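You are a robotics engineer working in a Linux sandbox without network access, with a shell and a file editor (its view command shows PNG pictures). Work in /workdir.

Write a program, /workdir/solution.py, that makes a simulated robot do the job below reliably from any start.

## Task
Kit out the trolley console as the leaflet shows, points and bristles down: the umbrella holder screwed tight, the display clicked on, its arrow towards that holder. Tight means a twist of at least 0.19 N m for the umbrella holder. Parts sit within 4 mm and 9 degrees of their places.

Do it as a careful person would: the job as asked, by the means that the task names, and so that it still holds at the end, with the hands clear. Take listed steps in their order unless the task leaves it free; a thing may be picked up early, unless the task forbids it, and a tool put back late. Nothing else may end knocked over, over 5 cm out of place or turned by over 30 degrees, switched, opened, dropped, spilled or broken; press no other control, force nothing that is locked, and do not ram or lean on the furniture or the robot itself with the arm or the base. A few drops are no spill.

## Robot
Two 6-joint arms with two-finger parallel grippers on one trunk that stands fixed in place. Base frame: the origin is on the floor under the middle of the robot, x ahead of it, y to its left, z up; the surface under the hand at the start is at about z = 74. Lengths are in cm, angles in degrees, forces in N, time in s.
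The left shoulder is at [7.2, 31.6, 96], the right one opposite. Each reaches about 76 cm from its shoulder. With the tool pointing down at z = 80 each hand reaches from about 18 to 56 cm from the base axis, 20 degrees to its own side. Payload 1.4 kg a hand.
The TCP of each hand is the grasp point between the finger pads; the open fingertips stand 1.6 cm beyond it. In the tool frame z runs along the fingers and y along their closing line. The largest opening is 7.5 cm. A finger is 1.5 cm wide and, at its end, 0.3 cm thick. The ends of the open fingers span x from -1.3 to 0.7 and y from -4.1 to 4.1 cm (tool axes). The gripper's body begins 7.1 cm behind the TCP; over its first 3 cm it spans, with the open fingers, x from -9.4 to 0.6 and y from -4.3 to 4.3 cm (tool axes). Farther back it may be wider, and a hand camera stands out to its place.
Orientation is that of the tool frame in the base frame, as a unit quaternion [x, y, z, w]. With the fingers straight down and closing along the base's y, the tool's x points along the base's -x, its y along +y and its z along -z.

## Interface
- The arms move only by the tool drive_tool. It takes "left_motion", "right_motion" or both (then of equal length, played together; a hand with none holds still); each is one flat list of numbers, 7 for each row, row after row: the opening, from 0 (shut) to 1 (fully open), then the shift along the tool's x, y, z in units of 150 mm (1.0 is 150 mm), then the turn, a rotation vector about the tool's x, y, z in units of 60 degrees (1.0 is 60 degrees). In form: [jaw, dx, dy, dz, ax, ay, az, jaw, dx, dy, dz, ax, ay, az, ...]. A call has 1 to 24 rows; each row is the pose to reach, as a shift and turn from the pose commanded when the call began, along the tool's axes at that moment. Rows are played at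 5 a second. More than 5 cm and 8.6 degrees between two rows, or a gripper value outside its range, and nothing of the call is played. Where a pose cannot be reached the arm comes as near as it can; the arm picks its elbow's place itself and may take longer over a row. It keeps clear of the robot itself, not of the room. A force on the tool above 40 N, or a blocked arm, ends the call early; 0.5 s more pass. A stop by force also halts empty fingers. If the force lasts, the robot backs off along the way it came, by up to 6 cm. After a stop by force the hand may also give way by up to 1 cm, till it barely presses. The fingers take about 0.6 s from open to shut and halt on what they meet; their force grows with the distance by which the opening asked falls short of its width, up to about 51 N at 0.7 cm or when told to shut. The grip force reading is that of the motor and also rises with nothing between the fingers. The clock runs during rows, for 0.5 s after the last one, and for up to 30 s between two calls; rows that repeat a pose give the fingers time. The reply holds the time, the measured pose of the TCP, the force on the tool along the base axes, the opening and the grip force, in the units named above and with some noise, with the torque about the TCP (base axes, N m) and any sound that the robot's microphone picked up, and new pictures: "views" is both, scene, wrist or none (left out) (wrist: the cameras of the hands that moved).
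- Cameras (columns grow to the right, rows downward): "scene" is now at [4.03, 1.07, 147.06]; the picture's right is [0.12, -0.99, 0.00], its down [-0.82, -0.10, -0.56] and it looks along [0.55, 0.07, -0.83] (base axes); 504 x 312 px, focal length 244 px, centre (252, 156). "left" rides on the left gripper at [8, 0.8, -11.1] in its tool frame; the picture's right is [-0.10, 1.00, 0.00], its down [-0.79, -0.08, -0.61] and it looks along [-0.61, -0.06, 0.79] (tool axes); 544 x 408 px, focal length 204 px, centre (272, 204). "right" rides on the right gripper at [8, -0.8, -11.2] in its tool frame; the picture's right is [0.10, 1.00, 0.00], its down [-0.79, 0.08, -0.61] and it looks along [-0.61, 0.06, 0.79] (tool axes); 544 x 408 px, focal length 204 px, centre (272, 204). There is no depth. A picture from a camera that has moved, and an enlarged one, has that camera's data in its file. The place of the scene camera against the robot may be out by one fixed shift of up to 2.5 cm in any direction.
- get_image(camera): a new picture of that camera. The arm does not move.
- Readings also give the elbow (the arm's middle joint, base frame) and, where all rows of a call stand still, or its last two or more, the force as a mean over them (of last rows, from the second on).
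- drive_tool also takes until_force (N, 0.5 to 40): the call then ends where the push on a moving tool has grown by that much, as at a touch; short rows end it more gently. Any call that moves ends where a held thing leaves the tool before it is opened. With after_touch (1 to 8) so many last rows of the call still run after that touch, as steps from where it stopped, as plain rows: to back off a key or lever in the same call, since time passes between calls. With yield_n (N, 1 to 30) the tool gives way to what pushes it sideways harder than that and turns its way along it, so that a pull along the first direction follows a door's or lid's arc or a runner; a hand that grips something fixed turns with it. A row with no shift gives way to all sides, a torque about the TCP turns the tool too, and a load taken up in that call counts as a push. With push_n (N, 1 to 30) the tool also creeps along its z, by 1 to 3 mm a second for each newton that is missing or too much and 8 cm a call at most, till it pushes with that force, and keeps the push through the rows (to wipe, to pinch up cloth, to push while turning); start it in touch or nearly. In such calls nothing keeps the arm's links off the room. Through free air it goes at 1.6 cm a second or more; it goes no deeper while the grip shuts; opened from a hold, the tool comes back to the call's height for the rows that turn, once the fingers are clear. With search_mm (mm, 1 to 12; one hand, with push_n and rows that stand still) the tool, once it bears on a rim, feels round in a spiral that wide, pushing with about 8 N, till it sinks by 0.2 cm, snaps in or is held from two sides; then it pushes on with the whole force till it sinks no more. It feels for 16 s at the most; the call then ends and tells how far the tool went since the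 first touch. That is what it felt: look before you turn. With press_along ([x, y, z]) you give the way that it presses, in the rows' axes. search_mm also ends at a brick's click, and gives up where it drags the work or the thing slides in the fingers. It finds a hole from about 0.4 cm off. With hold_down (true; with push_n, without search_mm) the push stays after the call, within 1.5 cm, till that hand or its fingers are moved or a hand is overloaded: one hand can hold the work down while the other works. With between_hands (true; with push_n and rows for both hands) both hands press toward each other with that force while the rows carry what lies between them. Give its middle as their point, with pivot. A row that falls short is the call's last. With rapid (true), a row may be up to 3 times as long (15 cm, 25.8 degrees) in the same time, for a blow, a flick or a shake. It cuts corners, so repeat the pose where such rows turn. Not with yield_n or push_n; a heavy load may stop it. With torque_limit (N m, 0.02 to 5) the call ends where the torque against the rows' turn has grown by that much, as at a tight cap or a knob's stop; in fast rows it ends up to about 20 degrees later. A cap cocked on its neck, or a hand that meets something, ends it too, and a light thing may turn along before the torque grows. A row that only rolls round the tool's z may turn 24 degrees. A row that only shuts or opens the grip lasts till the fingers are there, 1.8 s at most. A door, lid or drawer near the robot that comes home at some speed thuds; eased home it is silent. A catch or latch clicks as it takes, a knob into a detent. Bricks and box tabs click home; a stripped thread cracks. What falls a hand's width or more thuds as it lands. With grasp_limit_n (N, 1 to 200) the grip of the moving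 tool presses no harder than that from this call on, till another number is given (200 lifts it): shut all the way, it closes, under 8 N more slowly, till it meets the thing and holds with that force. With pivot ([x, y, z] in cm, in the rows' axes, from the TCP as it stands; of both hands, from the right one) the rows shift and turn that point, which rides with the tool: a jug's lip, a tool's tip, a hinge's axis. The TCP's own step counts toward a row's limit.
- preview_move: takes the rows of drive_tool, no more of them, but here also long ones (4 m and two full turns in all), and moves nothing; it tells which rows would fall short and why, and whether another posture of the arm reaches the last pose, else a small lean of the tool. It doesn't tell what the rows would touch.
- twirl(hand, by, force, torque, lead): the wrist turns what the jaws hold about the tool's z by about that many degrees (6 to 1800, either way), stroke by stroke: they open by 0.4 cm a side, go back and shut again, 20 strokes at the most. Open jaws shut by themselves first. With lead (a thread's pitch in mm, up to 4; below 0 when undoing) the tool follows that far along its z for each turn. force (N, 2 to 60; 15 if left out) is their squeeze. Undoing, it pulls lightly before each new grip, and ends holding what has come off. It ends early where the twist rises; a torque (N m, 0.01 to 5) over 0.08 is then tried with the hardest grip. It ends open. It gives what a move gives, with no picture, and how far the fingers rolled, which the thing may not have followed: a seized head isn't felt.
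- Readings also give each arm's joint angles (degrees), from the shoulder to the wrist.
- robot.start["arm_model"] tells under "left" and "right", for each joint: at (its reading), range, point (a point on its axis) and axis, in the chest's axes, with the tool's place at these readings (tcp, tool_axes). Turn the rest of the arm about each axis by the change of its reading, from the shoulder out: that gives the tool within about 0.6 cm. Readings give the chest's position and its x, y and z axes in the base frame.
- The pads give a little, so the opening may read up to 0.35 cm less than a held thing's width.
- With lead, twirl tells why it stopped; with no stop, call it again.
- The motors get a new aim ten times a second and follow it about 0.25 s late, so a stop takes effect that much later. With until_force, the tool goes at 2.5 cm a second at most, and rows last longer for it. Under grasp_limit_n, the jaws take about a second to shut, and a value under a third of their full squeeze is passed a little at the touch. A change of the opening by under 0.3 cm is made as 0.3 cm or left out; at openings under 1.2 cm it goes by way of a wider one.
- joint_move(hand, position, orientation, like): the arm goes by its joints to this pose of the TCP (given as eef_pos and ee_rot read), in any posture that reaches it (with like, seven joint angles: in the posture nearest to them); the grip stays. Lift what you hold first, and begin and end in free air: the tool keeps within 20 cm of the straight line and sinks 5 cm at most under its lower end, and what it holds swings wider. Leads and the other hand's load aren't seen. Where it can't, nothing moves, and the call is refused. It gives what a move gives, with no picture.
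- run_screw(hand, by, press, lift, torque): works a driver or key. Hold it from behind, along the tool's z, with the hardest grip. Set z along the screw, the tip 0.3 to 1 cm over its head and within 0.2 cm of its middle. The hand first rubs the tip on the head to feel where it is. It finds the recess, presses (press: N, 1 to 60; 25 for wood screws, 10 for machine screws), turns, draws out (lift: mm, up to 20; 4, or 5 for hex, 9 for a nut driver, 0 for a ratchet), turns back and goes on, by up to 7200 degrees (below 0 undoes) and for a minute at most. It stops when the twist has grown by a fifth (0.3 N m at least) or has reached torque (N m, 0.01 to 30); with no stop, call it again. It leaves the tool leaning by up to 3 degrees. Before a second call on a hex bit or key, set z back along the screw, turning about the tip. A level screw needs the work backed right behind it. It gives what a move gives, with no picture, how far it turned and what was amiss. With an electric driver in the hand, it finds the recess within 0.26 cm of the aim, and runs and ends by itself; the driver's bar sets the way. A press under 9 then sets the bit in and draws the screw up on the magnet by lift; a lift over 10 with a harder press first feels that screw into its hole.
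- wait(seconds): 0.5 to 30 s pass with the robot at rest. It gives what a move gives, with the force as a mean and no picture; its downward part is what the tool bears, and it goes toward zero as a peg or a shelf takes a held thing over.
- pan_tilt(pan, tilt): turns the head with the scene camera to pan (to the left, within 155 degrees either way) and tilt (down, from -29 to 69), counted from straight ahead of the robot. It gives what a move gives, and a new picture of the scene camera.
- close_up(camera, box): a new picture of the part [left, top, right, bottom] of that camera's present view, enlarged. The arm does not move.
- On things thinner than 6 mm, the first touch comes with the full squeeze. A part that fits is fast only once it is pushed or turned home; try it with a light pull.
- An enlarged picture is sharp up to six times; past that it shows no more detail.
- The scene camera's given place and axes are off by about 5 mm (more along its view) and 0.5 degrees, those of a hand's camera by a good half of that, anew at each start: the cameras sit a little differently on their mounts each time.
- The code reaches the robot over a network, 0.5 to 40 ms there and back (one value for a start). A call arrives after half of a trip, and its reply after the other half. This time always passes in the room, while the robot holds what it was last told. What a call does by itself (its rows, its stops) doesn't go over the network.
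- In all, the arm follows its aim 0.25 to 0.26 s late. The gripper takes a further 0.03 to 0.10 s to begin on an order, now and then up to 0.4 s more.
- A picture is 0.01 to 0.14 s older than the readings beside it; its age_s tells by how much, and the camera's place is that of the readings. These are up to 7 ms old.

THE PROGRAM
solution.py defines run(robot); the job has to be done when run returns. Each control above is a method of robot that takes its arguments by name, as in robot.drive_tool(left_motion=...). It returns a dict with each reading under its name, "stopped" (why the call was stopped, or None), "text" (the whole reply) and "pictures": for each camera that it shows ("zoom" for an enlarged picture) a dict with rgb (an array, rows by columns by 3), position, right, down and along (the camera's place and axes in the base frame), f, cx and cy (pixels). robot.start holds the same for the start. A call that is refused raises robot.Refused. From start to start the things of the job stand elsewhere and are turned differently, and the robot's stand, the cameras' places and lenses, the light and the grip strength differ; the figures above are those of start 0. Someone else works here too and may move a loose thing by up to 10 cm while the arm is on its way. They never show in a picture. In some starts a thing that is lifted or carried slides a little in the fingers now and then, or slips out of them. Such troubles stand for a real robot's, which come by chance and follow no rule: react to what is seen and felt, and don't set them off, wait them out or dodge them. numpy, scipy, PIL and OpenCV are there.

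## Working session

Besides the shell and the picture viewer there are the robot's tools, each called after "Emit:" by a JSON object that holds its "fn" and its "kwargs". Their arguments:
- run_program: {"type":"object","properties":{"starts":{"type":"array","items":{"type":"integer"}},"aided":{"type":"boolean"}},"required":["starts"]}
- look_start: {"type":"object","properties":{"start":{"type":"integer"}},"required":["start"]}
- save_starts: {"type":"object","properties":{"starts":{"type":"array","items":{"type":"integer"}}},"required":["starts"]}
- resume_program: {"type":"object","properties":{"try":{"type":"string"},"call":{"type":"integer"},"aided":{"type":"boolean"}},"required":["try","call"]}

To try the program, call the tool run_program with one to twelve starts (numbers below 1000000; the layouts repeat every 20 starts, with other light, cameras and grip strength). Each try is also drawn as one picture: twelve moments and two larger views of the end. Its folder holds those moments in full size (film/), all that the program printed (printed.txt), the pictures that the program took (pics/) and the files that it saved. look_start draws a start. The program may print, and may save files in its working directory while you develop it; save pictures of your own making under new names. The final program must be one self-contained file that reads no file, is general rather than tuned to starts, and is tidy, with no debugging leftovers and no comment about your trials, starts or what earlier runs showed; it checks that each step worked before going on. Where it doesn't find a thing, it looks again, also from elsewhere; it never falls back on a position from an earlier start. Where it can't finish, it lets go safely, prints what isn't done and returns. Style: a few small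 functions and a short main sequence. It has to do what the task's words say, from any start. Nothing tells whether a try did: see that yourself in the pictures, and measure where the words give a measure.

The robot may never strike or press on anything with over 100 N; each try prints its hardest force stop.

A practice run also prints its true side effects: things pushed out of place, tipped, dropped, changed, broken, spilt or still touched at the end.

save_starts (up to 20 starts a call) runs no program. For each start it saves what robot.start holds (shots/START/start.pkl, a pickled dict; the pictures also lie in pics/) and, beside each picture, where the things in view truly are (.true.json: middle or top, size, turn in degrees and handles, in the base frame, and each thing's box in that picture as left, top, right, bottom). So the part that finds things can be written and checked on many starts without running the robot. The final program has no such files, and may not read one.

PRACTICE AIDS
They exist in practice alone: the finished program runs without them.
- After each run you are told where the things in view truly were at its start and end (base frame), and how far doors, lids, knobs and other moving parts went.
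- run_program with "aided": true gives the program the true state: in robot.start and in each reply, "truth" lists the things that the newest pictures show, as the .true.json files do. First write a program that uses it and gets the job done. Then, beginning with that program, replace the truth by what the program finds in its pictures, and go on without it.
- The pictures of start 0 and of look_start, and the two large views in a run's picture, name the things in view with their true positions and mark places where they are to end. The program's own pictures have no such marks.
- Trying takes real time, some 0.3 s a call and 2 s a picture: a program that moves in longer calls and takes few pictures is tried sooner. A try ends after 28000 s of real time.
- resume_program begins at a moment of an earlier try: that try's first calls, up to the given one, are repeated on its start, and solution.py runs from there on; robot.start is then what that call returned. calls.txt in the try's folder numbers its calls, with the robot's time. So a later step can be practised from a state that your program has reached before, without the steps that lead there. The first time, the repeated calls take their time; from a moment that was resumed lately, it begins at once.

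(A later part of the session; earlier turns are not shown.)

View /workdir/pics/a.png

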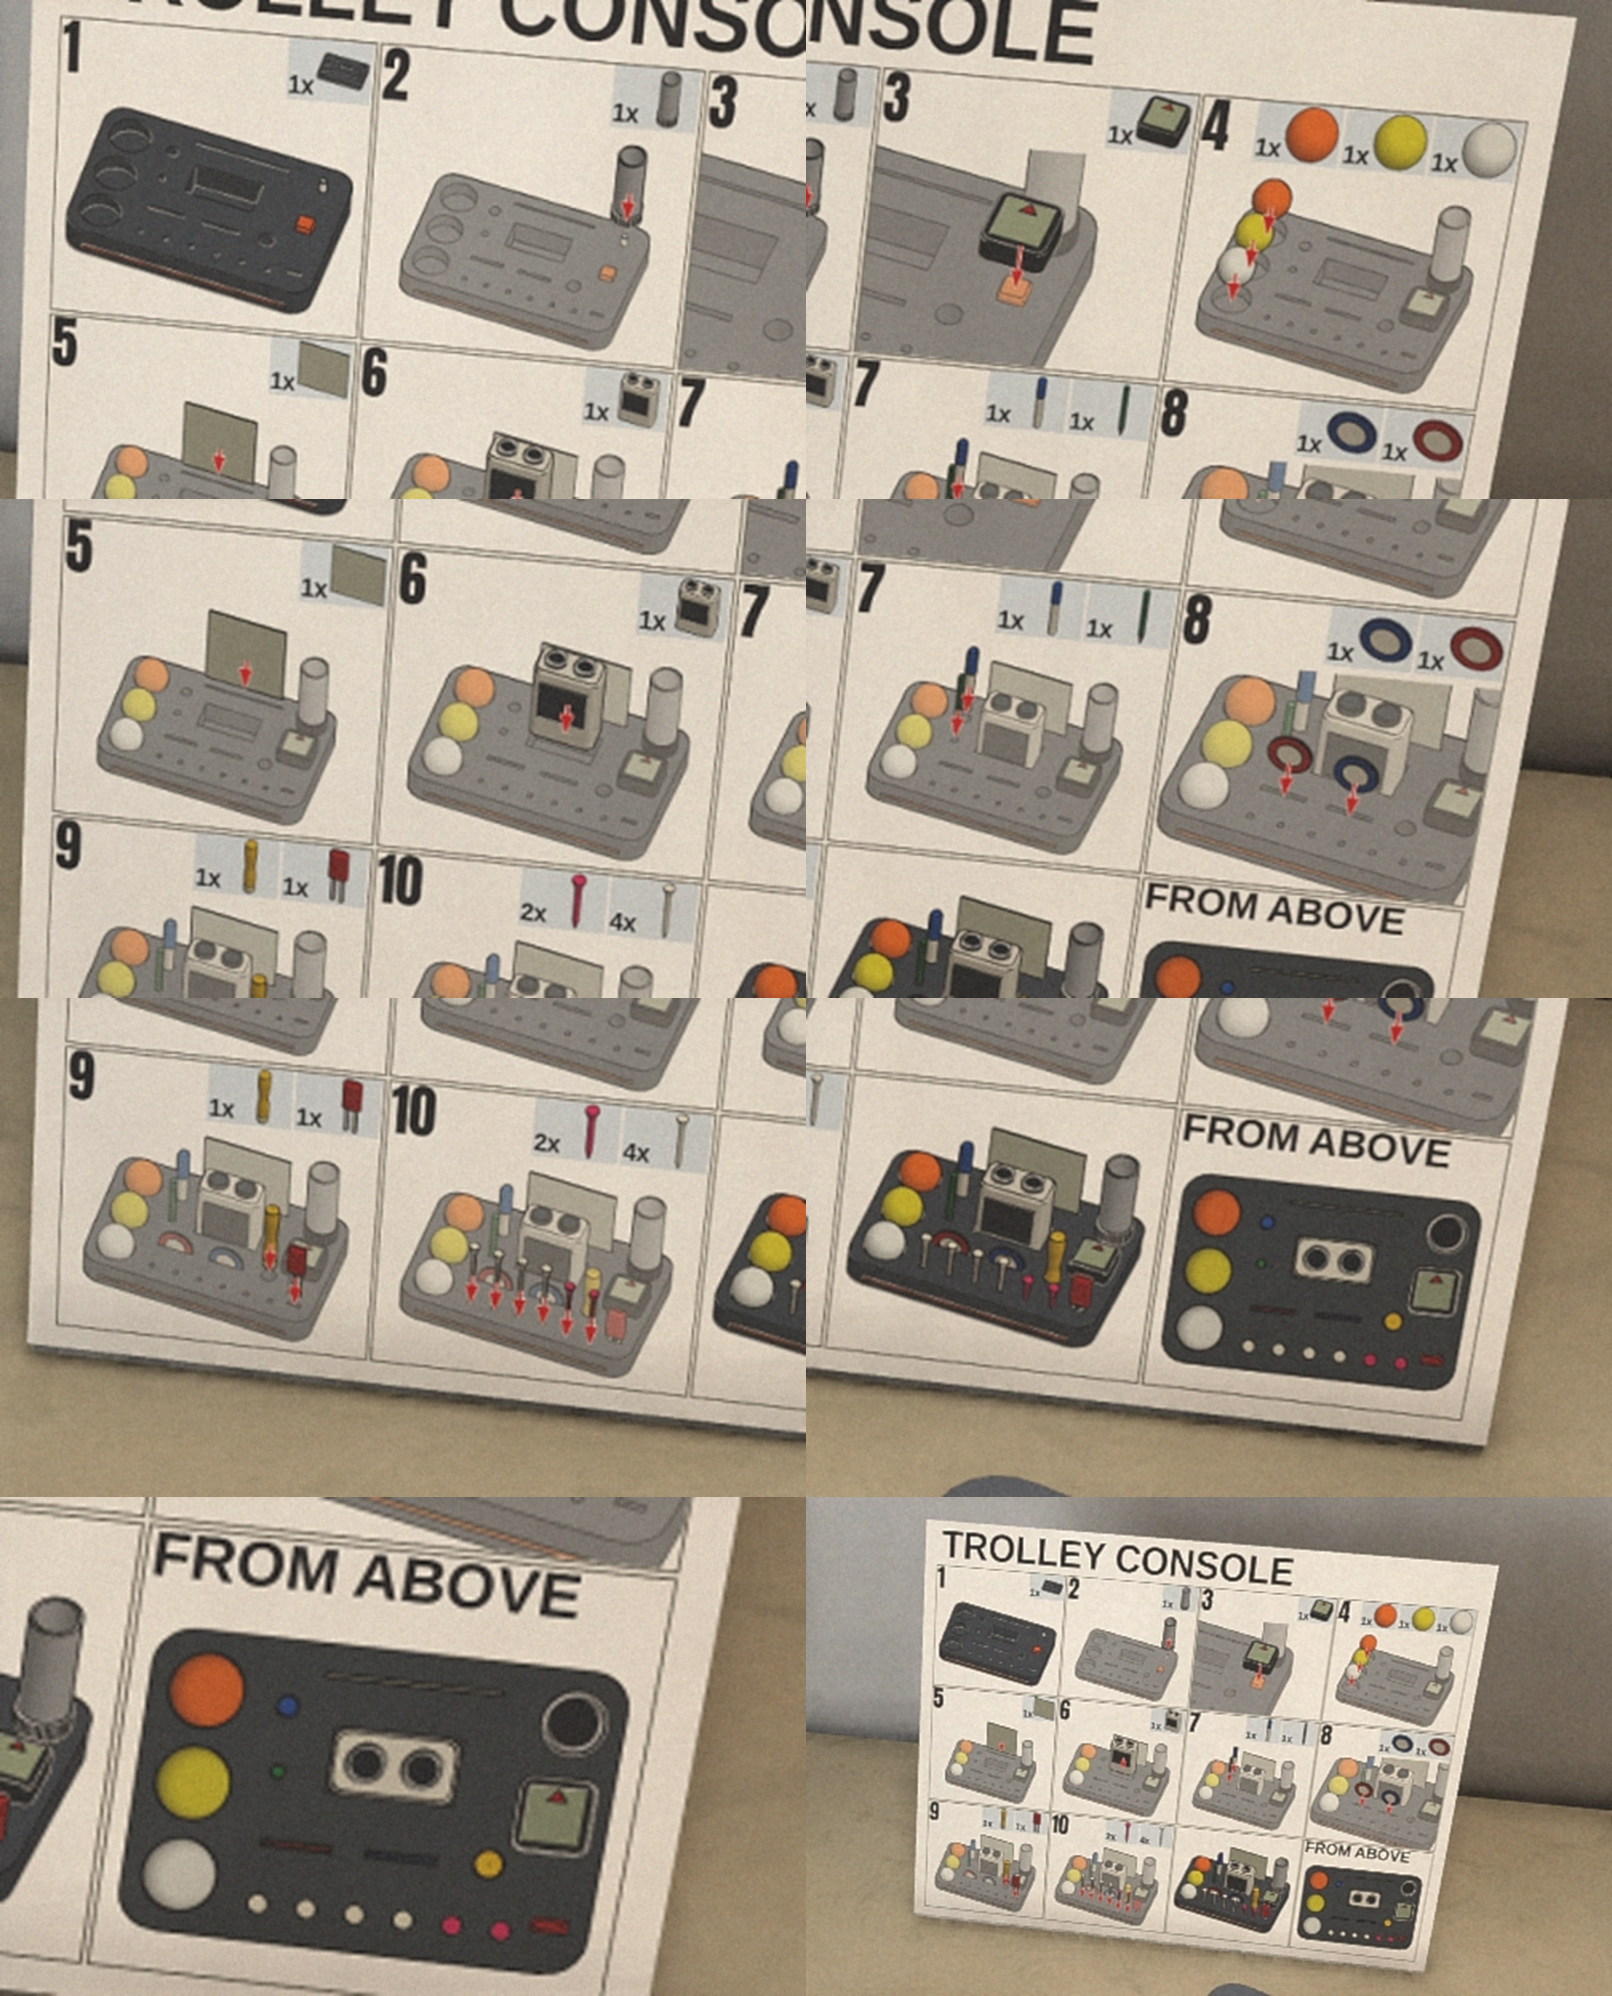

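View /workdir/pics/b.png

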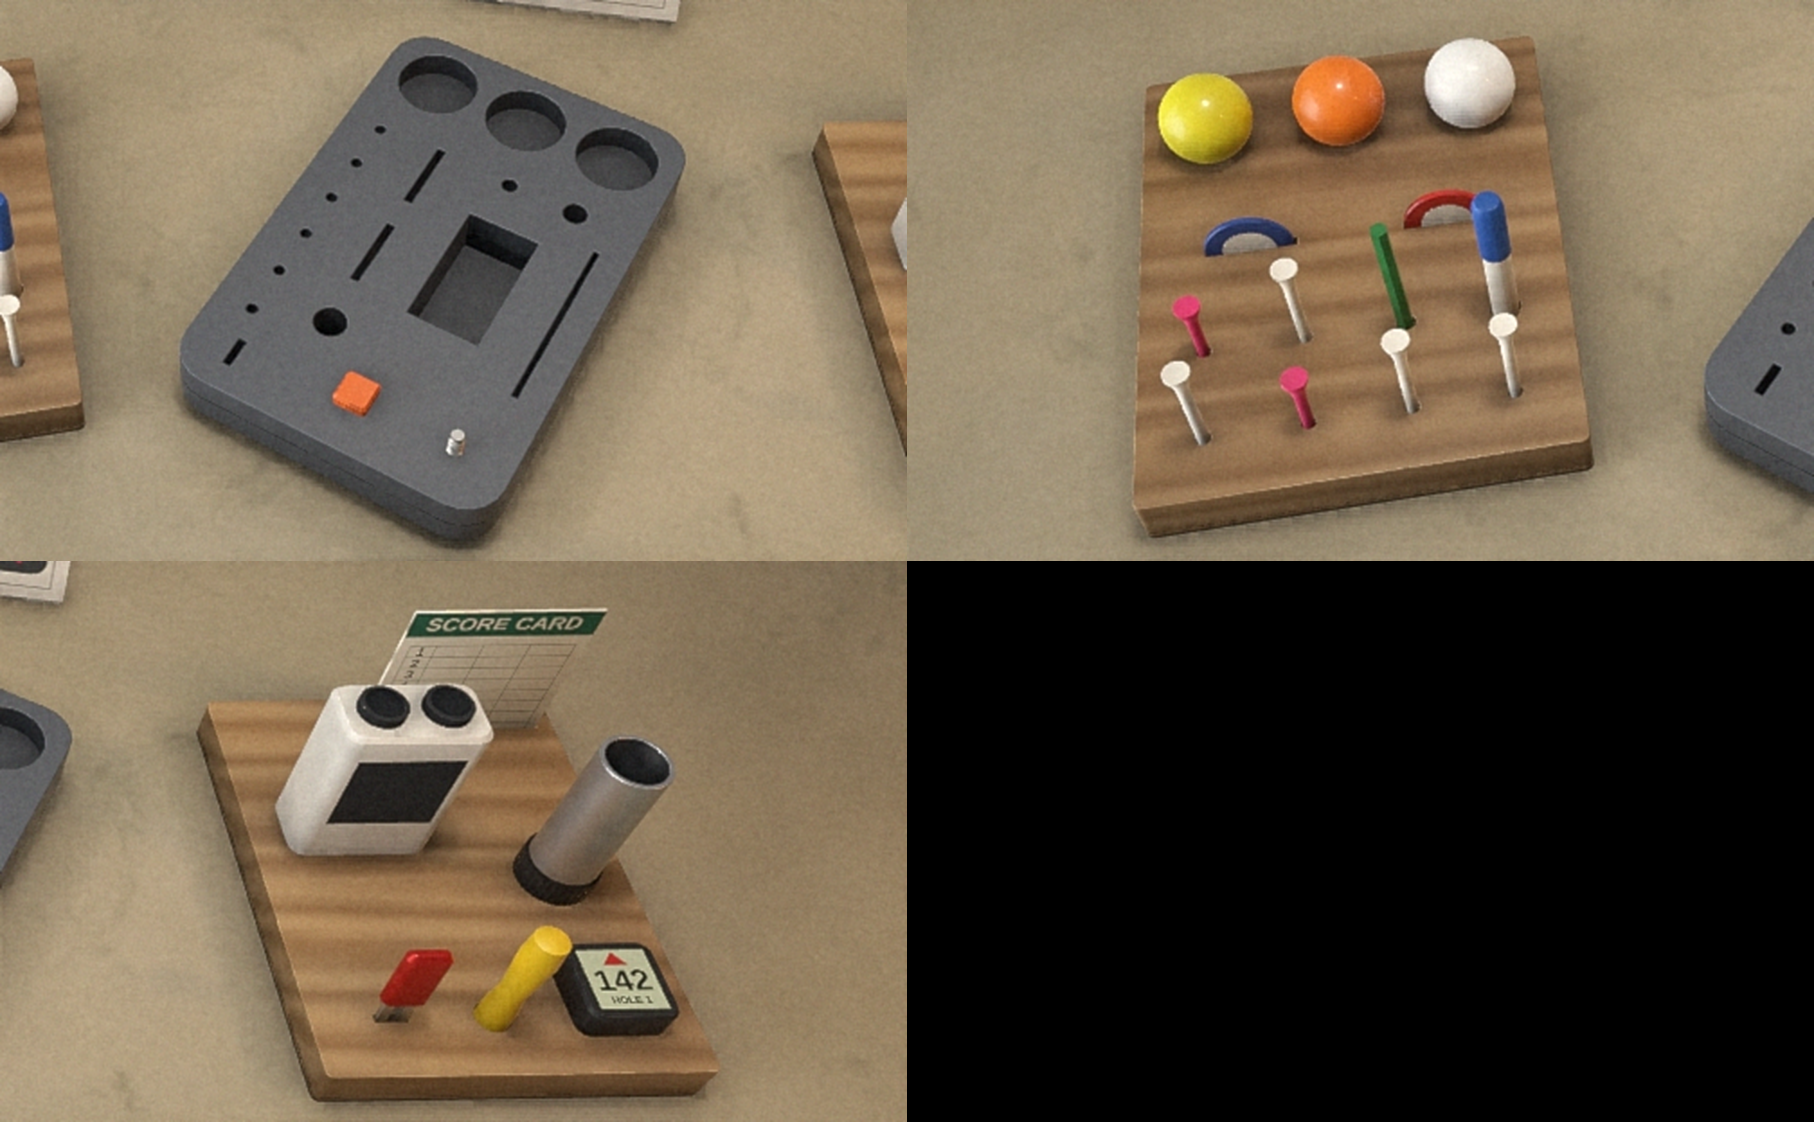

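```bash
cd /workdir; mkdir -p src; cat > solution.py <<'E'
import numpy as np, pickle, json, time, os
from scipy.spatial.transform import Rotation as Rot
def down(yaw=0,tilt=0):
    return Rot.from_euler('z',yaw,degrees=True)*Rot.from_euler('y',180-tilt,degrees=True)
def run(robot):
    log=[]
    def rec(n,r):
        log.append((n,r)); print('##',n,round(time.time()-t0,1),r.get('stopped')); 
        return r
    t0=time.time()
    r=rec('jm',robot.joint_move(hand='right',position=[22,-50,100],orientation=list(down(-50,10).as_quat())));print(r['text'])
    r=rec('jm',robot.joint_move(hand='left',position=[22,50,100],orientation=list(down(50,10).as_quat())))
    r=rec('pt',robot.pan_tilt(pan=0,tilt=56));print(r['text'])
    p=r['pictures']['scene']
    def pr(P):
        d=np.array(P)-p['position'];return np.array([d@p['right'],d@p['down']])/(d@p['along'])*p['f']+[p['cx'],p['cy']]
    T={t['name']:t for t in r['truth']}
    print(list(T))
    for n,w in (('trolley console',24),('score pencil',22),('groove cleaner',30)):
        c=np.array(T[n]['centre'])+([8,0,0] if n[0]=='g' else [3,3,0] if n[0]=='s' else 0)
        u=pr(c);h=w*p['f']/np.linalg.norm(c-p['position'])
        r=rec('zoom '+n,robot.close_up(camera='scene',box=[float(x) for x in (u[0]-h,u[1]-h*.62,u[0]+h,u[1]+h*.62)]))
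    r=robot.preview_move(right_motion=[1,0,0,0,0,0,0]);print(r)
    r=robot.preview_move(right_motion=[1,-4,0,0,0,0,0]);print(r)
    c=T['groove cleaner']['centre']
    r=rec('jm',robot.joint_move(hand='right',position=[c[0]-2,c[1],98],orientation=list(down(0,10).as_quat())))
    rec('img',robot.get_image(camera='right'))
    c=T['score pencil']['centre']
    r=rec('jm',robot.joint_move(hand='left',position=[c[0]-3,c[1],95],orientation=list(down(0,10).as_quat())))
    rec('img',robot.get_image(camera='left'))
    pickle.dump(log,open('log.pkl','wb'))
E
```

```text
(no output)
```

Emit:
{"fn": "run_program", "kwargs": {"starts": [0,6,12,13], "aided": true}}

```text
start 0: the program ran to its end; ended at 7 s after 12 calls; force stops 0; side effects: none; picture: runs/003_start0/film.png
truly, at the start (base frame, cm): trolley console middle [54.5, 10.0, 76.4], turned -90.0 degrees; match ball middle [55.8, 34.0, 78.0], turned -166.0 degrees; match ball middle [52.8, 46.1, 78.0], turned -116.0 degrees; match ball middle [54.3, 40.0, 78.0], turned -66.0 degrees; long tee middle [36.4, 42.4, 77.9], turned -76.0 degrees; long tee middle [38.5, 33.9, 77.9], turned -76.0 degrees; long tee middle [39.5, 29.6, 77.9], turned -76.0 degrees; long tee middle [41.8, 39.2, 77.9], turned -76.0 degrees; short tee middle [37.4, 38.2, 77.1], turned -76.0 degrees; short tee middle [40.8, 43.5, 77.1], turned -76.0 degrees; score pencil middle [42.8, 35.0, 78.9], turned -76.0 degrees; marker pen middle [43.9, 30.7, 79.2], turned -76.0 degrees; marker chip middle [48.7, 34.1, 76.4], turned -76.0 degrees; marker chip middle [46.6, 42.9, 76.4], turned -76.0 degrees; pitch fork middle [39.9, -20.0, 78.2], turned -62.0 degrees; groove cleaner middle [42.2, -24.5, 78.9], turned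 -62.0 degrees
truly, at the end (base frame, cm): trolley console middle [54.5, 10.0, 76.4], turned -90.0 degrees; match ball middle [55.8, 34.0, 78.0], turned -166.0 degrees; match ball middle [52.8, 46.1, 78.0], turned -116.0 degrees; match ball middle [54.3, 40.0, 78.0], turned -66.0 degrees; long tee middle [36.4, 42.4, 77.9], turned -76.0 degrees; long tee middle [38.5, 33.9, 77.9], turned -76.0 degrees; long tee middle [39.5, 29.6, 77.9], turned -76.0 degrees; long tee middle [41.8, 39.2, 77.9], turned -76.0 degrees; short tee middle [37.4, 38.2, 77.1], turned -76.0 degrees; short tee middle [40.8, 43.5, 77.1], turned -76.0 degrees; score pencil middle [42.8, 35.0, 78.9], turned -76.0 degrees; marker pen middle [43.9, 30.7, 79.2], turned -76.0 degrees; marker chip middle [48.7, 34.1, 76.4], turned -76.0 degrees; marker chip middle [46.6, 42.9, 76.4], turned -76.0 degrees; pitch fork middle [39.9, -20.0, 78.2], turned -62.0 degrees; groove cleaner middle [42.2, -24.5, 78.9], turned -62.0 degrees
(1 is at the shoulder); short by 44.9 cm and 0.0 degrees; no clear posture reaches the last pose from here)', 'right hand would fall short': 'row 1 (row 1: joint 4 at its end (1 is at the shoulder); short by 44.9 cm and 0.0 degrees; no clear posture reaches the last pose from here)', 'truth': [{'name': 'trolley console', 'centre': [54.5, 10.0, 76.4], 'size': [27.0, 17.6, 4.9], 'yaw': -90.0, 'tilt': 0, 'foot_top_z': [74.0, 78.9]}, {'name': 'match ball', 'centre': [55.8, 34.0, 78.0], 'size': [4.3, 4.3, 4.3], 'yaw': -166.0, 'tilt': 20, 'foot_top_z': [75.3, 80.7]}, {'name': 'match ball', 'centre': [52.8, 46.1, 78.0], 'size': [4.3, 4.3, 4.3], 'yaw': -116.0, 'tilt': 36, 'foot_top_z': [74.5, 81.5]}, {'name': 'match ball', 'centre': [54.3, 40.0, 78.0], 'size': [4.3, 4.3, 4.3], 'yaw':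 -66.0, 'tilt': 62, 'foot_top_z': [74.5, 81.5]}, {'name': 'long tee', 'centre': [36.4, 42.4, 77.9], 'size': [1.1, 1.1, 7.0], 'yaw': -76.0, 'tilt': 0, 'foot_top_z': [74.4, 81.4]}, {'name': 'long tee', 'centre': [38.5, 33.9, 77.9], 'size': [1.1, 1.1, 7.0], 'yaw': -76.0, 'tilt': 0, 'foot_top_z': [74.4, 81.4]}, {'name': 'long tee', 'centre': [39.5, 29.6, 77.9], 'size': [1.1, 1.1, 7.0], 'yaw': -76.0, 'tilt': 0, 'foot_top_z': [74.4, 81.4]}, {'name': 'long tee', 'centre': [41.8, 39.2, 77.9], 'size': [1.1, 1.1, 7.0], 'yaw': -76.0, 'tilt': 0, 'foot_top_z': [74.4, 81.4]}, {'name': 'short tee', 'centre': [37.4, 38.2, 77.1], 'size': [1.1, 1.1, 5.4], 'yaw': -76.0, 'tilt': 0, 'foot_top_z': [74.4, 79.8]}, {'name': 'short tee', 'centre': [40.8, 43.5, 77.1], 'size': [1.1, 1.1, 5.4], 'yaw': -76.0, 'tilt': 0, 'foot_top_z': [74.4, 79.8]}, {'name': 'score pencil', 'centre': [42.8, 35.0, 78.9], 'size': [0.7, 0.7, 8.9], 'yaw': -76.0, 'tilt': 2, 'foot_top_z': [74.4, 83.3]}, {'name': 'marker pen', 'centre': [43.9, 30.7, 79.2], 'size': [1.4, 1.4, 9.6], 'yaw': -76.0, 'tilt': 0, 'foot_top_z': [74.4, 84.0]}, {'name': 'marker chip', 'centre': [48.7, 34.1, 76.4], 'size': [4.0, 4.0, 0.3], 'yaw': -76.0, 'tilt': 90, 'foot_top_z': [74.3, 78.5]}, {'name': 'marker chip', 'centre': [46.6, 42.9, 76.4], 'size': [4.0, 4.0, 0.3], 'yaw': -76.0, 'tilt': 90, 'foot_top_z': [74.3, 78.5]}, {'name': 'pitch fork', 'centre': [39.9, -20.0, 78.2], 'size': [2.2, 0.9, 7.6], 'yaw': -62.0, 'tilt': 1, 'foot_top_z': [74.4, 82.0]}, {'name': 'groove cleaner', 'centre': [42.2, -24.5, 78.9], 'size': [1.8, 1.8, 9.1], 'yaw': -62.0, 'tilt': 0, 'foot_top_z': [74.4, 83.5]}], 'pictures': {}}
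## jm 4.3 None
## img 4.6 None
## jm 5.3 None
## img 5.7 None

start 6: the program crashed; ended at 4 s after 9 calls; force stops 0; side effects: none; picture: runs/003_start6/film.png
truly, at the start (base frame, cm): trolley console middle [64.2, -3.8, 76.4], turned 95.0 degrees; match ball middle [53.9, 19.6, 78.0], turned 147.0 degrees; match ball middle [60.6, 30.0, 78.0], turned -163.0 degrees; match ball middle [57.2, 24.8, 78.0], turned -113.0 degrees; long tee middle [46.7, 39.5, 77.9], turned -123.0 degrees; long tee middle [42.0, 32.1, 77.9], turned -123.0 degrees; long tee middle [39.6, 28.4, 77.9], turned -123.0 degrees; short tee middle [50.5, 37.0, 77.1], turned -123.0 degrees; score pencil middle [45.7, 29.8, 78.9], turned -123.0 degrees; marker pen middle [43.3, 25.9, 79.2], turned -123.0 degrees; marker chip middle [49.1, 24.8, 76.4], turned -123.0 degrees; marker chip middle [54.0, 32.3, 76.4], turned -123.0 degrees; groove cleaner middle [54.6, -29.2, 78.9], turned -108.0 degrees; laser finder middle [66.8, -29.2, 81.5], turned -108.0 degrees; score card middle [71.2, -38.7, 79.9], turned -108.0 degrees; distance display middle [53.7, -35.2, 77.2], turned -108.0 degrees
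truly, at the end (base frame, cm): trolley console middle [64.2, -3.8, 76.4], turned 95.0 degrees; match ball middle [53.9, 19.6, 78.0], turned 147.0 degrees; match ball middle [60.6, 30.0, 78.0], turned -163.0 degrees; match ball middle [57.2, 24.8, 78.0], turned -113.0 degrees; long tee middle [46.7, 39.5, 77.9], turned -123.0 degrees; long tee middle [39.6, 28.4, 77.9], turned -123.0 degrees; marker pen middle [43.3, 25.9, 79.2], turned -123.0 degrees; pitch fork middle [56.2, -24.5, 78.2], turned -108.0 degrees; groove cleaner middle [54.6, -29.2, 78.9], turned -108.0 degrees; laser finder middle [66.8, -29.2, 81.5], turned -108.0 degrees; score card middle [71.2, -38.7, 79.9], turned -108.0 degrees; distance display middle [53.7, -35.2, 77.2], turned -108.0 degrees; umbrella holder middle [60.7, -37.4, 81.1], turned -108.0 degrees; tee block middle [50.7, 29.0, 75.2], turned -123.0 degrees
atch ball', 'centre': [57.2, 24.8, 78.0], 'size': [4.3, 4.3, 4.3], 'yaw': -113.0, 'tilt': 62, 'foot_top_z': [74.5, 81.5]}, {'name': 'long tee', 'centre': [46.7, 39.5, 77.9], 'size': [1.1, 1.1, 7.0], 'yaw': -123.0, 'tilt': 0, 'foot_top_z': [74.4, 81.4]}, {'name': 'long tee', 'centre': [42.0, 32.1, 77.9], 'size': [1.1, 1.1, 7.0], 'yaw': -123.0, 'tilt': 0, 'foot_top_z': [74.4, 81.4]}, {'name': 'long tee', 'centre': [39.6, 28.4, 77.9], 'size': [1.1, 1.1, 7.0], 'yaw': -123.0, 'tilt': 0, 'foot_top_z': [74.4, 81.4]}, {'name': 'short tee', 'centre': [50.5, 37.0, 77.1], 'size': [1.1, 1.1, 5.4], 'yaw': -123.0, 'tilt': 0, 'foot_top_z': [74.4, 79.8]}, {'name': 'score pencil', 'centre': [45.7, 29.8, 78.9], 'size': [0.7, 0.7, 8.9], 'yaw': -123.0, 'tilt': 2, 'foot_top_z': [74.4, 83.3]}, {'name': 'marker pen', 'centre': [43.3, 25.9, 79.2], 'size': [1.4, 1.4, 9.6], 'yaw': -123.0, 'tilt': 0, 'foot_top_z':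 [74.4, 84.0]}, {'name': 'marker chip', 'centre': [49.1, 24.8, 76.4], 'size': [4.0, 4.0, 0.3], 'yaw': -123.0, 'tilt': 90, 'foot_top_z': [74.3, 78.5]}, {'name': 'marker chip', 'centre': [54.0, 32.3, 76.4], 'size': [4.0, 4.0, 0.3], 'yaw': -123.0, 'tilt': 90, 'foot_top_z': [74.3, 78.5]}, {'name': 'pitch fork', 'centre': [56.2, -24.5, 78.2], 'size': [2.2, 0.9, 7.6], 'yaw': -108.0, 'tilt': 1, 'foot_top_z': [74.4, 82.0]}, {'name': 'groove cleaner', 'centre': [54.6, -29.2, 78.9], 'size': [1.8, 1.8, 9.1], 'yaw': -108.0, 'tilt': 0, 'foot_top_z': [74.4, 83.5]}, {'name': 'laser finder', 'centre': [66.8, -29.2, 81.5], 'size': [7.2, 3.8, 10.2], 'yaw': -108.0, 'tilt': 0, 'foot_top_z': [76.4, 86.6]}, {'name': 'score card', 'centre': [71.2, -38.7, 79.9], 'size': [10.0, 0.2, 11.0], 'yaw': -108.0, 'tilt': 1, 'foot_top_z': [74.4, 85.4]}], 'pictures': {}}
Traceback (most recent call last):
  File "solution.py", line 26, in run
    r=rec('jm',robot.joint_move(hand='right',position=[c[0]-2,c[1],98],orientation=list(down(0,10).as_quat())))
               ~~~~~~~~~~~~~~~~^^^^^^^^^^^^^^^^^^^^^^^^^^^^^^^^^^^^^^^^^^^^^^^^^^^^^^^^^^^^^^^^^^^^^^^^^^^^^^^
Refused: it found no way there; nothing moved

start 12: the program ran to its end; ended at 6 s after 12 calls; force stops 0; side effects: none; picture: runs/003_start12/film.png
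truly, at the start (base frame, cm): trolley console middle [52.1, -15.9, 76.4], turned -150.0 degrees; match ball middle [63.8, 15.6, 78.0], turned -152.0 degrees; match ball middle [57.9, 26.5, 78.0], turned -102.0 degrees; match ball middle [60.8, 21.1, 78.0], turned -52.0 degrees; long tee middle [42.9, 18.9, 77.9], turned -62.0 degrees; long tee middle [47.1, 11.1, 77.9], turned -62.0 degrees; long tee middle [49.2, 7.3, 77.9], turned -62.0 degrees; long tee middle [49.0, 17.2, 77.9], turned -62.0 degrees; short tee middle [45.0, 15.0, 77.1], turned -62.0 degrees; short tee middle [46.9, 21.0, 77.1], turned -62.0 degrees; score pencil middle [51.0, 13.3, 78.9], turned -62.0 degrees; marker pen middle [53.2, 9.4, 79.2], turned -62.0 degrees; marker chip middle [57.0, 13.9, 76.4], turned -62.0 degrees; marker chip middle [52.7, 21.9, 76.4], turned -62.0 degrees; pitch fork middle [49.3, -37.9, 78.2], turned -86.0 degrees; groove cleaner middle [49.6, -42.9, 78.9], turned -86.0 degrees
truly, at the end (base frame, cm): trolley console middle [52.1, -15.9, 76.4], turned -150.0 degrees; match ball middle [63.8, 15.6, 78.0], turned -152.0 degrees; match ball middle [57.9, 26.5, 78.0], turned -102.0 degrees; match ball middle [60.8, 21.1, 78.0], turned -52.0 degrees; long tee middle [42.9, 18.9, 77.9], turned -62.0 degrees; long tee middle [47.1, 11.1, 77.9], turned -62.0 degrees; long tee middle [49.2, 7.3, 77.9], turned -62.0 degrees; long tee middle [49.0, 17.2, 77.9], turned -62.0 degrees; short tee middle [45.0, 15.0, 77.1], turned -62.0 degrees; short tee middle [46.9, 21.0, 77.1], turned -62.0 degrees; score pencil middle [51.0, 13.3, 78.9], turned -62.0 degrees; marker pen middle [53.2, 9.4, 79.2], turned -62.0 degrees; marker chip middle [57.0, 13.9, 76.4], turned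 -62.0 degrees; marker chip middle [52.7, 21.9, 76.4], turned -62.0 degrees; pitch fork middle [49.3, -37.9, 78.2], turned -86.0 degrees; groove cleaner middle [49.6, -42.9, 78.9], turned -86.0 degrees
(1 is at the shoulder); short by 44.9 cm and 0.0 degrees; no clear posture reaches the last pose from here)', 'right hand would fall short': 'row 1 (row 1: joint 4 at its end (1 is at the shoulder); short by 44.9 cm and 0.0 degrees; no clear posture reaches the last pose from here)', 'truth': [{'name': 'trolley console', 'centre': [52.1, -15.9, 76.4], 'size': [27.0, 17.6, 4.9], 'yaw': -150.0, 'tilt': 0, 'foot_top_z': [74.0, 78.9]}, {'name': 'match ball', 'centre': [63.8, 15.6, 78.0], 'size': [4.3, 4.3, 4.3], 'yaw': -152.0, 'tilt': 20, 'foot_top_z': [75.3, 80.7]}, {'name': 'match ball', 'centre': [57.9, 26.5, 78.0], 'size': [4.3, 4.3, 4.3], 'yaw': -102.0, 'tilt': 36, 'foot_top_z': [74.5, 81.5]}, {'name': 'match ball', 'centre': [60.8, 21.1, 78.0], 'size': [4.3, 4.3, 4.3], 'yaw': -52.0, 'tilt': 62, 'foot_top_z': [74.5, 81.5]}, {'name': 'long tee', 'centre': [42.9, 18.9, 77.9], 'size': [1.1, 1.1, 7.0], 'yaw': -62.0, 'tilt': 0, 'foot_top_z': [74.4, 81.4]}, {'name': 'long tee', 'centre': [47.1, 11.1, 77.9], 'size': [1.1, 1.1, 7.0], 'yaw': -62.0, 'tilt': 0, 'foot_top_z': [74.4, 81.4]}, {'name': 'long tee', 'centre': [49.2, 7.3, 77.9], 'size': [1.1, 1.1, 7.0], 'yaw': -62.0, 'tilt': 0, 'foot_top_z': [74.4, 81.4]}, {'name': 'long tee', 'centre': [49.0, 17.2, 77.9], 'size': [1.1, 1.1, 7.0], 'yaw': -62.0, 'tilt': 0, 'foot_top_z': [74.4, 81.4]}, {'name': 'short tee', 'centre': [45.0, 15.0, 77.1], 'size': [1.1, 1.1, 5.4], 'yaw': -62.0, 'tilt': 0, 'foot_top_z': [74.4, 79.8]}, {'name': 'short tee', 'centre': [46.9, 21.0, 77.1], 'size': [1.1, 1.1, 5.4], 'yaw': -62.0, 'tilt': 0, 'foot_top_z':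 [74.4, 79.8]}, {'name': 'score pencil', 'centre': [51.0, 13.3, 78.9], 'size': [0.7, 0.7, 8.9], 'yaw': -62.0, 'tilt': 2, 'foot_top_z': [74.4, 83.3]}, {'name': 'marker pen', 'centre': [53.2, 9.4, 79.2], 'size': [1.4, 1.4, 9.6], 'yaw': -62.0, 'tilt': 0, 'foot_top_z': [74.4, 84.0]}, {'name': 'marker chip', 'centre': [57.0, 13.9, 76.4], 'size': [4.0, 4.0, 0.3], 'yaw': -62.0, 'tilt': 90, 'foot_top_z': [74.3, 78.5]}, {'name': 'marker chip', 'centre': [52.7, 21.9, 76.4], 'size': [4.0, 4.0, 0.3], 'yaw': -62.0, 'tilt': 90, 'foot_top_z': [74.3, 78.5]}, {'name': 'pitch fork', 'centre': [49.3, -37.9, 78.2], 'size': [2.2, 0.9, 7.6], 'yaw': -86.0, 'tilt': 1, 'foot_top_z': [74.4, 82.0]}, {'name': 'groove cleaner', 'centre': [49.6, -42.9, 78.9], 'size': [1.8, 1.8, 9.1], 'yaw': -86.0, 'tilt': 0, 'foot_top_z': [74.4, 83.5]}], 'pictures': {}}
## jm 3.4 None
## img 3.7 None
## jm 4.6 None
## img 5.0 None

start 13: the program crashed; ended at 3 s after 4 calls; force stops 0; side effects: none; picture: runs/003_start13/film.png
truly, at the start (base frame, cm): trolley console middle [51.5, -0.7, 76.4], turned 40.0 degrees; match ball middle [57.2, 19.9, 78.0], turned 174.0 degrees; match ball middle [58.5, 32.2, 78.0], turned -136.0 degrees; match ball middle [57.9, 26.1, 78.0], turned -86.0 degrees; long tee middle [40.9, 25.7, 77.9], turned -96.0 degrees; long tee middle [40.4, 21.3, 77.9], turned -96.0 degrees; marker pen middle [44.9, 20.8, 79.2], turned -96.0 degrees; marker chip middle [50.6, 22.4, 76.4], turned -96.0 degrees; pitch fork middle [36.2, -28.8, 78.2], turned -76.0 degrees; groove cleaner middle [37.3, -33.6, 78.9], turned -76.0 degrees; laser finder middle [47.7, -27.1, 81.5], turned -76.0 degrees; score card middle [56.5, -32.8, 79.9], turned -76.0 degrees; distance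 display middle [39.8, -39.2, 77.2], turned -76.0 degrees; umbrella holder middle [46.9, -37.4, 81.1], turned -76.0 degrees; gear block middle [46.0, -31.9, 75.2], turned -76.0 degrees; tee block middle [50.1, 26.9, 75.2], turned -96.0 degrees
truly, at the end (base frame, cm): trolley console middle [51.5, -0.7, 76.4], turned 40.0 degrees; match ball middle [57.2, 19.9, 78.0], turned 174.0 degrees; match ball middle [58.5, 32.2, 78.0], turned -136.0 degrees; match ball middle [57.9, 26.1, 78.0], turned -86.0 degrees; long tee middle [40.9, 25.7, 77.9], turned -96.0 degrees; long tee middle [40.4, 21.3, 77.9], turned -96.0 degrees; marker pen middle [44.9, 20.8, 79.2], turned -96.0 degrees; marker chip middle [50.6, 22.4, 76.4], turned -96.0 degrees; pitch fork middle [36.2, -28.8, 78.2], turned -76.0 degrees; groove cleaner middle [37.3, -33.6, 78.9], turned -76.0 degrees; laser finder middle [47.7, -27.1, 81.5], turned -76.0 degrees; score card middle [56.5, -32.8, 79.9], turned -76.0 degrees; distance display middle [39.8, -39.2, 77.2], turned -76.0 degrees; umbrella holder middle [46.9, -37.4, 81.1], turned -76.0 degrees; gear block middle [46.0, -31.9, 75.2], turned -76.0 degrees; tee block middle [50.1, 26.9, 75.2], turned -96.0 degrees
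## jm 0.6 None
clock: 1.1
left_eef_pos: [22.43, 50.03, 96.96]
left_ee_rot: [-0.001, 1.0, 0.003, -0.001]
left_force: [-0.5, -0.2, -0.5]
left_moment: [-0.01, 0.02, 0.03]
left_gripper_width: 7.5
left_grasp_force: 0.0
left_joint angles: [-43.7, 3.6, 0.0, 103.2, 73.1, 90.3, -43.6]
left_elbow: [8.7, 32.49, 122.3]
right_eef_pos: [22.0, -50.04, 99.98]
right_ee_rot: [0.42, 0.904, -0.037, 0.078]
right_force: [2.0, -2.9, 1.6]
right_moment: [0.03, 0.01, 0.02]
right_gripper_width: 7.5
right_grasp_force: 0.1
right_joint angles: [-51.2, -2.8, 0.0, 101.8, 71.0, 89.8, -1.5]
right_elbow: [6.5, -30.6, 122.39]
chest position: [-0.0, -0.0, 95.99]
chest axes: [[1.0, -0.0001, 0.0], [0.0001, 1.0, 0.0], [0.0, 0.0, 1.0]]
head pan, tilt: [-8.3, 54.2]
## jm 1.2 None
## pt 2.0 None
clock: 3.2
left_eef_pos: [21.99, 50.01, 99.98]
left_ee_rot: [-0.42, 0.903, 0.036, 0.077]
left_force: [-2.3, -0.2, -0.9]
left_moment: [0.01, -0.03, 0.0]
left_gripper_width: 7.5
left_grasp_force: 0.0
left_joint angles: [-51.3, -2.7, 0.0, 101.8, 71.1, 89.7, -1.4]
left_elbow: [6.51, 30.61, 122.41]
right_eef_pos: [22.0, -50.03, 99.98]
right_ee_rot: [0.419, 0.904, -0.037, 0.078]
right_force: [1.4, -2.7, 2.3]
right_moment: [0.0, 0.01, 0.01]
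right_gripper_width: 7.5
right_grasp_force: 0.1
right_joint angles: [-51.2, -2.7, 0.0, 101.9, 71.0, 89.8, -1.5]
right_elbow: [6.5, -30.6, 122.39]
chest position: [-0.0, -0.0, 95.99]
chest axes: [[1.0, 0.0, 0.0], [0.0, 1.0, 0.0], [0.0, 0.0, 1.0]]
head pan, tilt: [0.0, 56.0]
['trolley console', 'match ball', 'long tee', 'marker pen', 'marker chip', 'pitch fork', 'groove cleaner', 'laser finder', 'score card', 'distance display', 'umbrella holder', 'gear block', 'tee block']
## zoom trolley console 2.2 None
Traceback (most recent call last):
  File "solution.py", line 20, in run
    c=np.array(T[n]['centre'])+([8,0,0] if n[0]=='g' else [3,3,0] if n[0]=='s' else 0)
               ~^^^
KeyError: 'score pencil'
```

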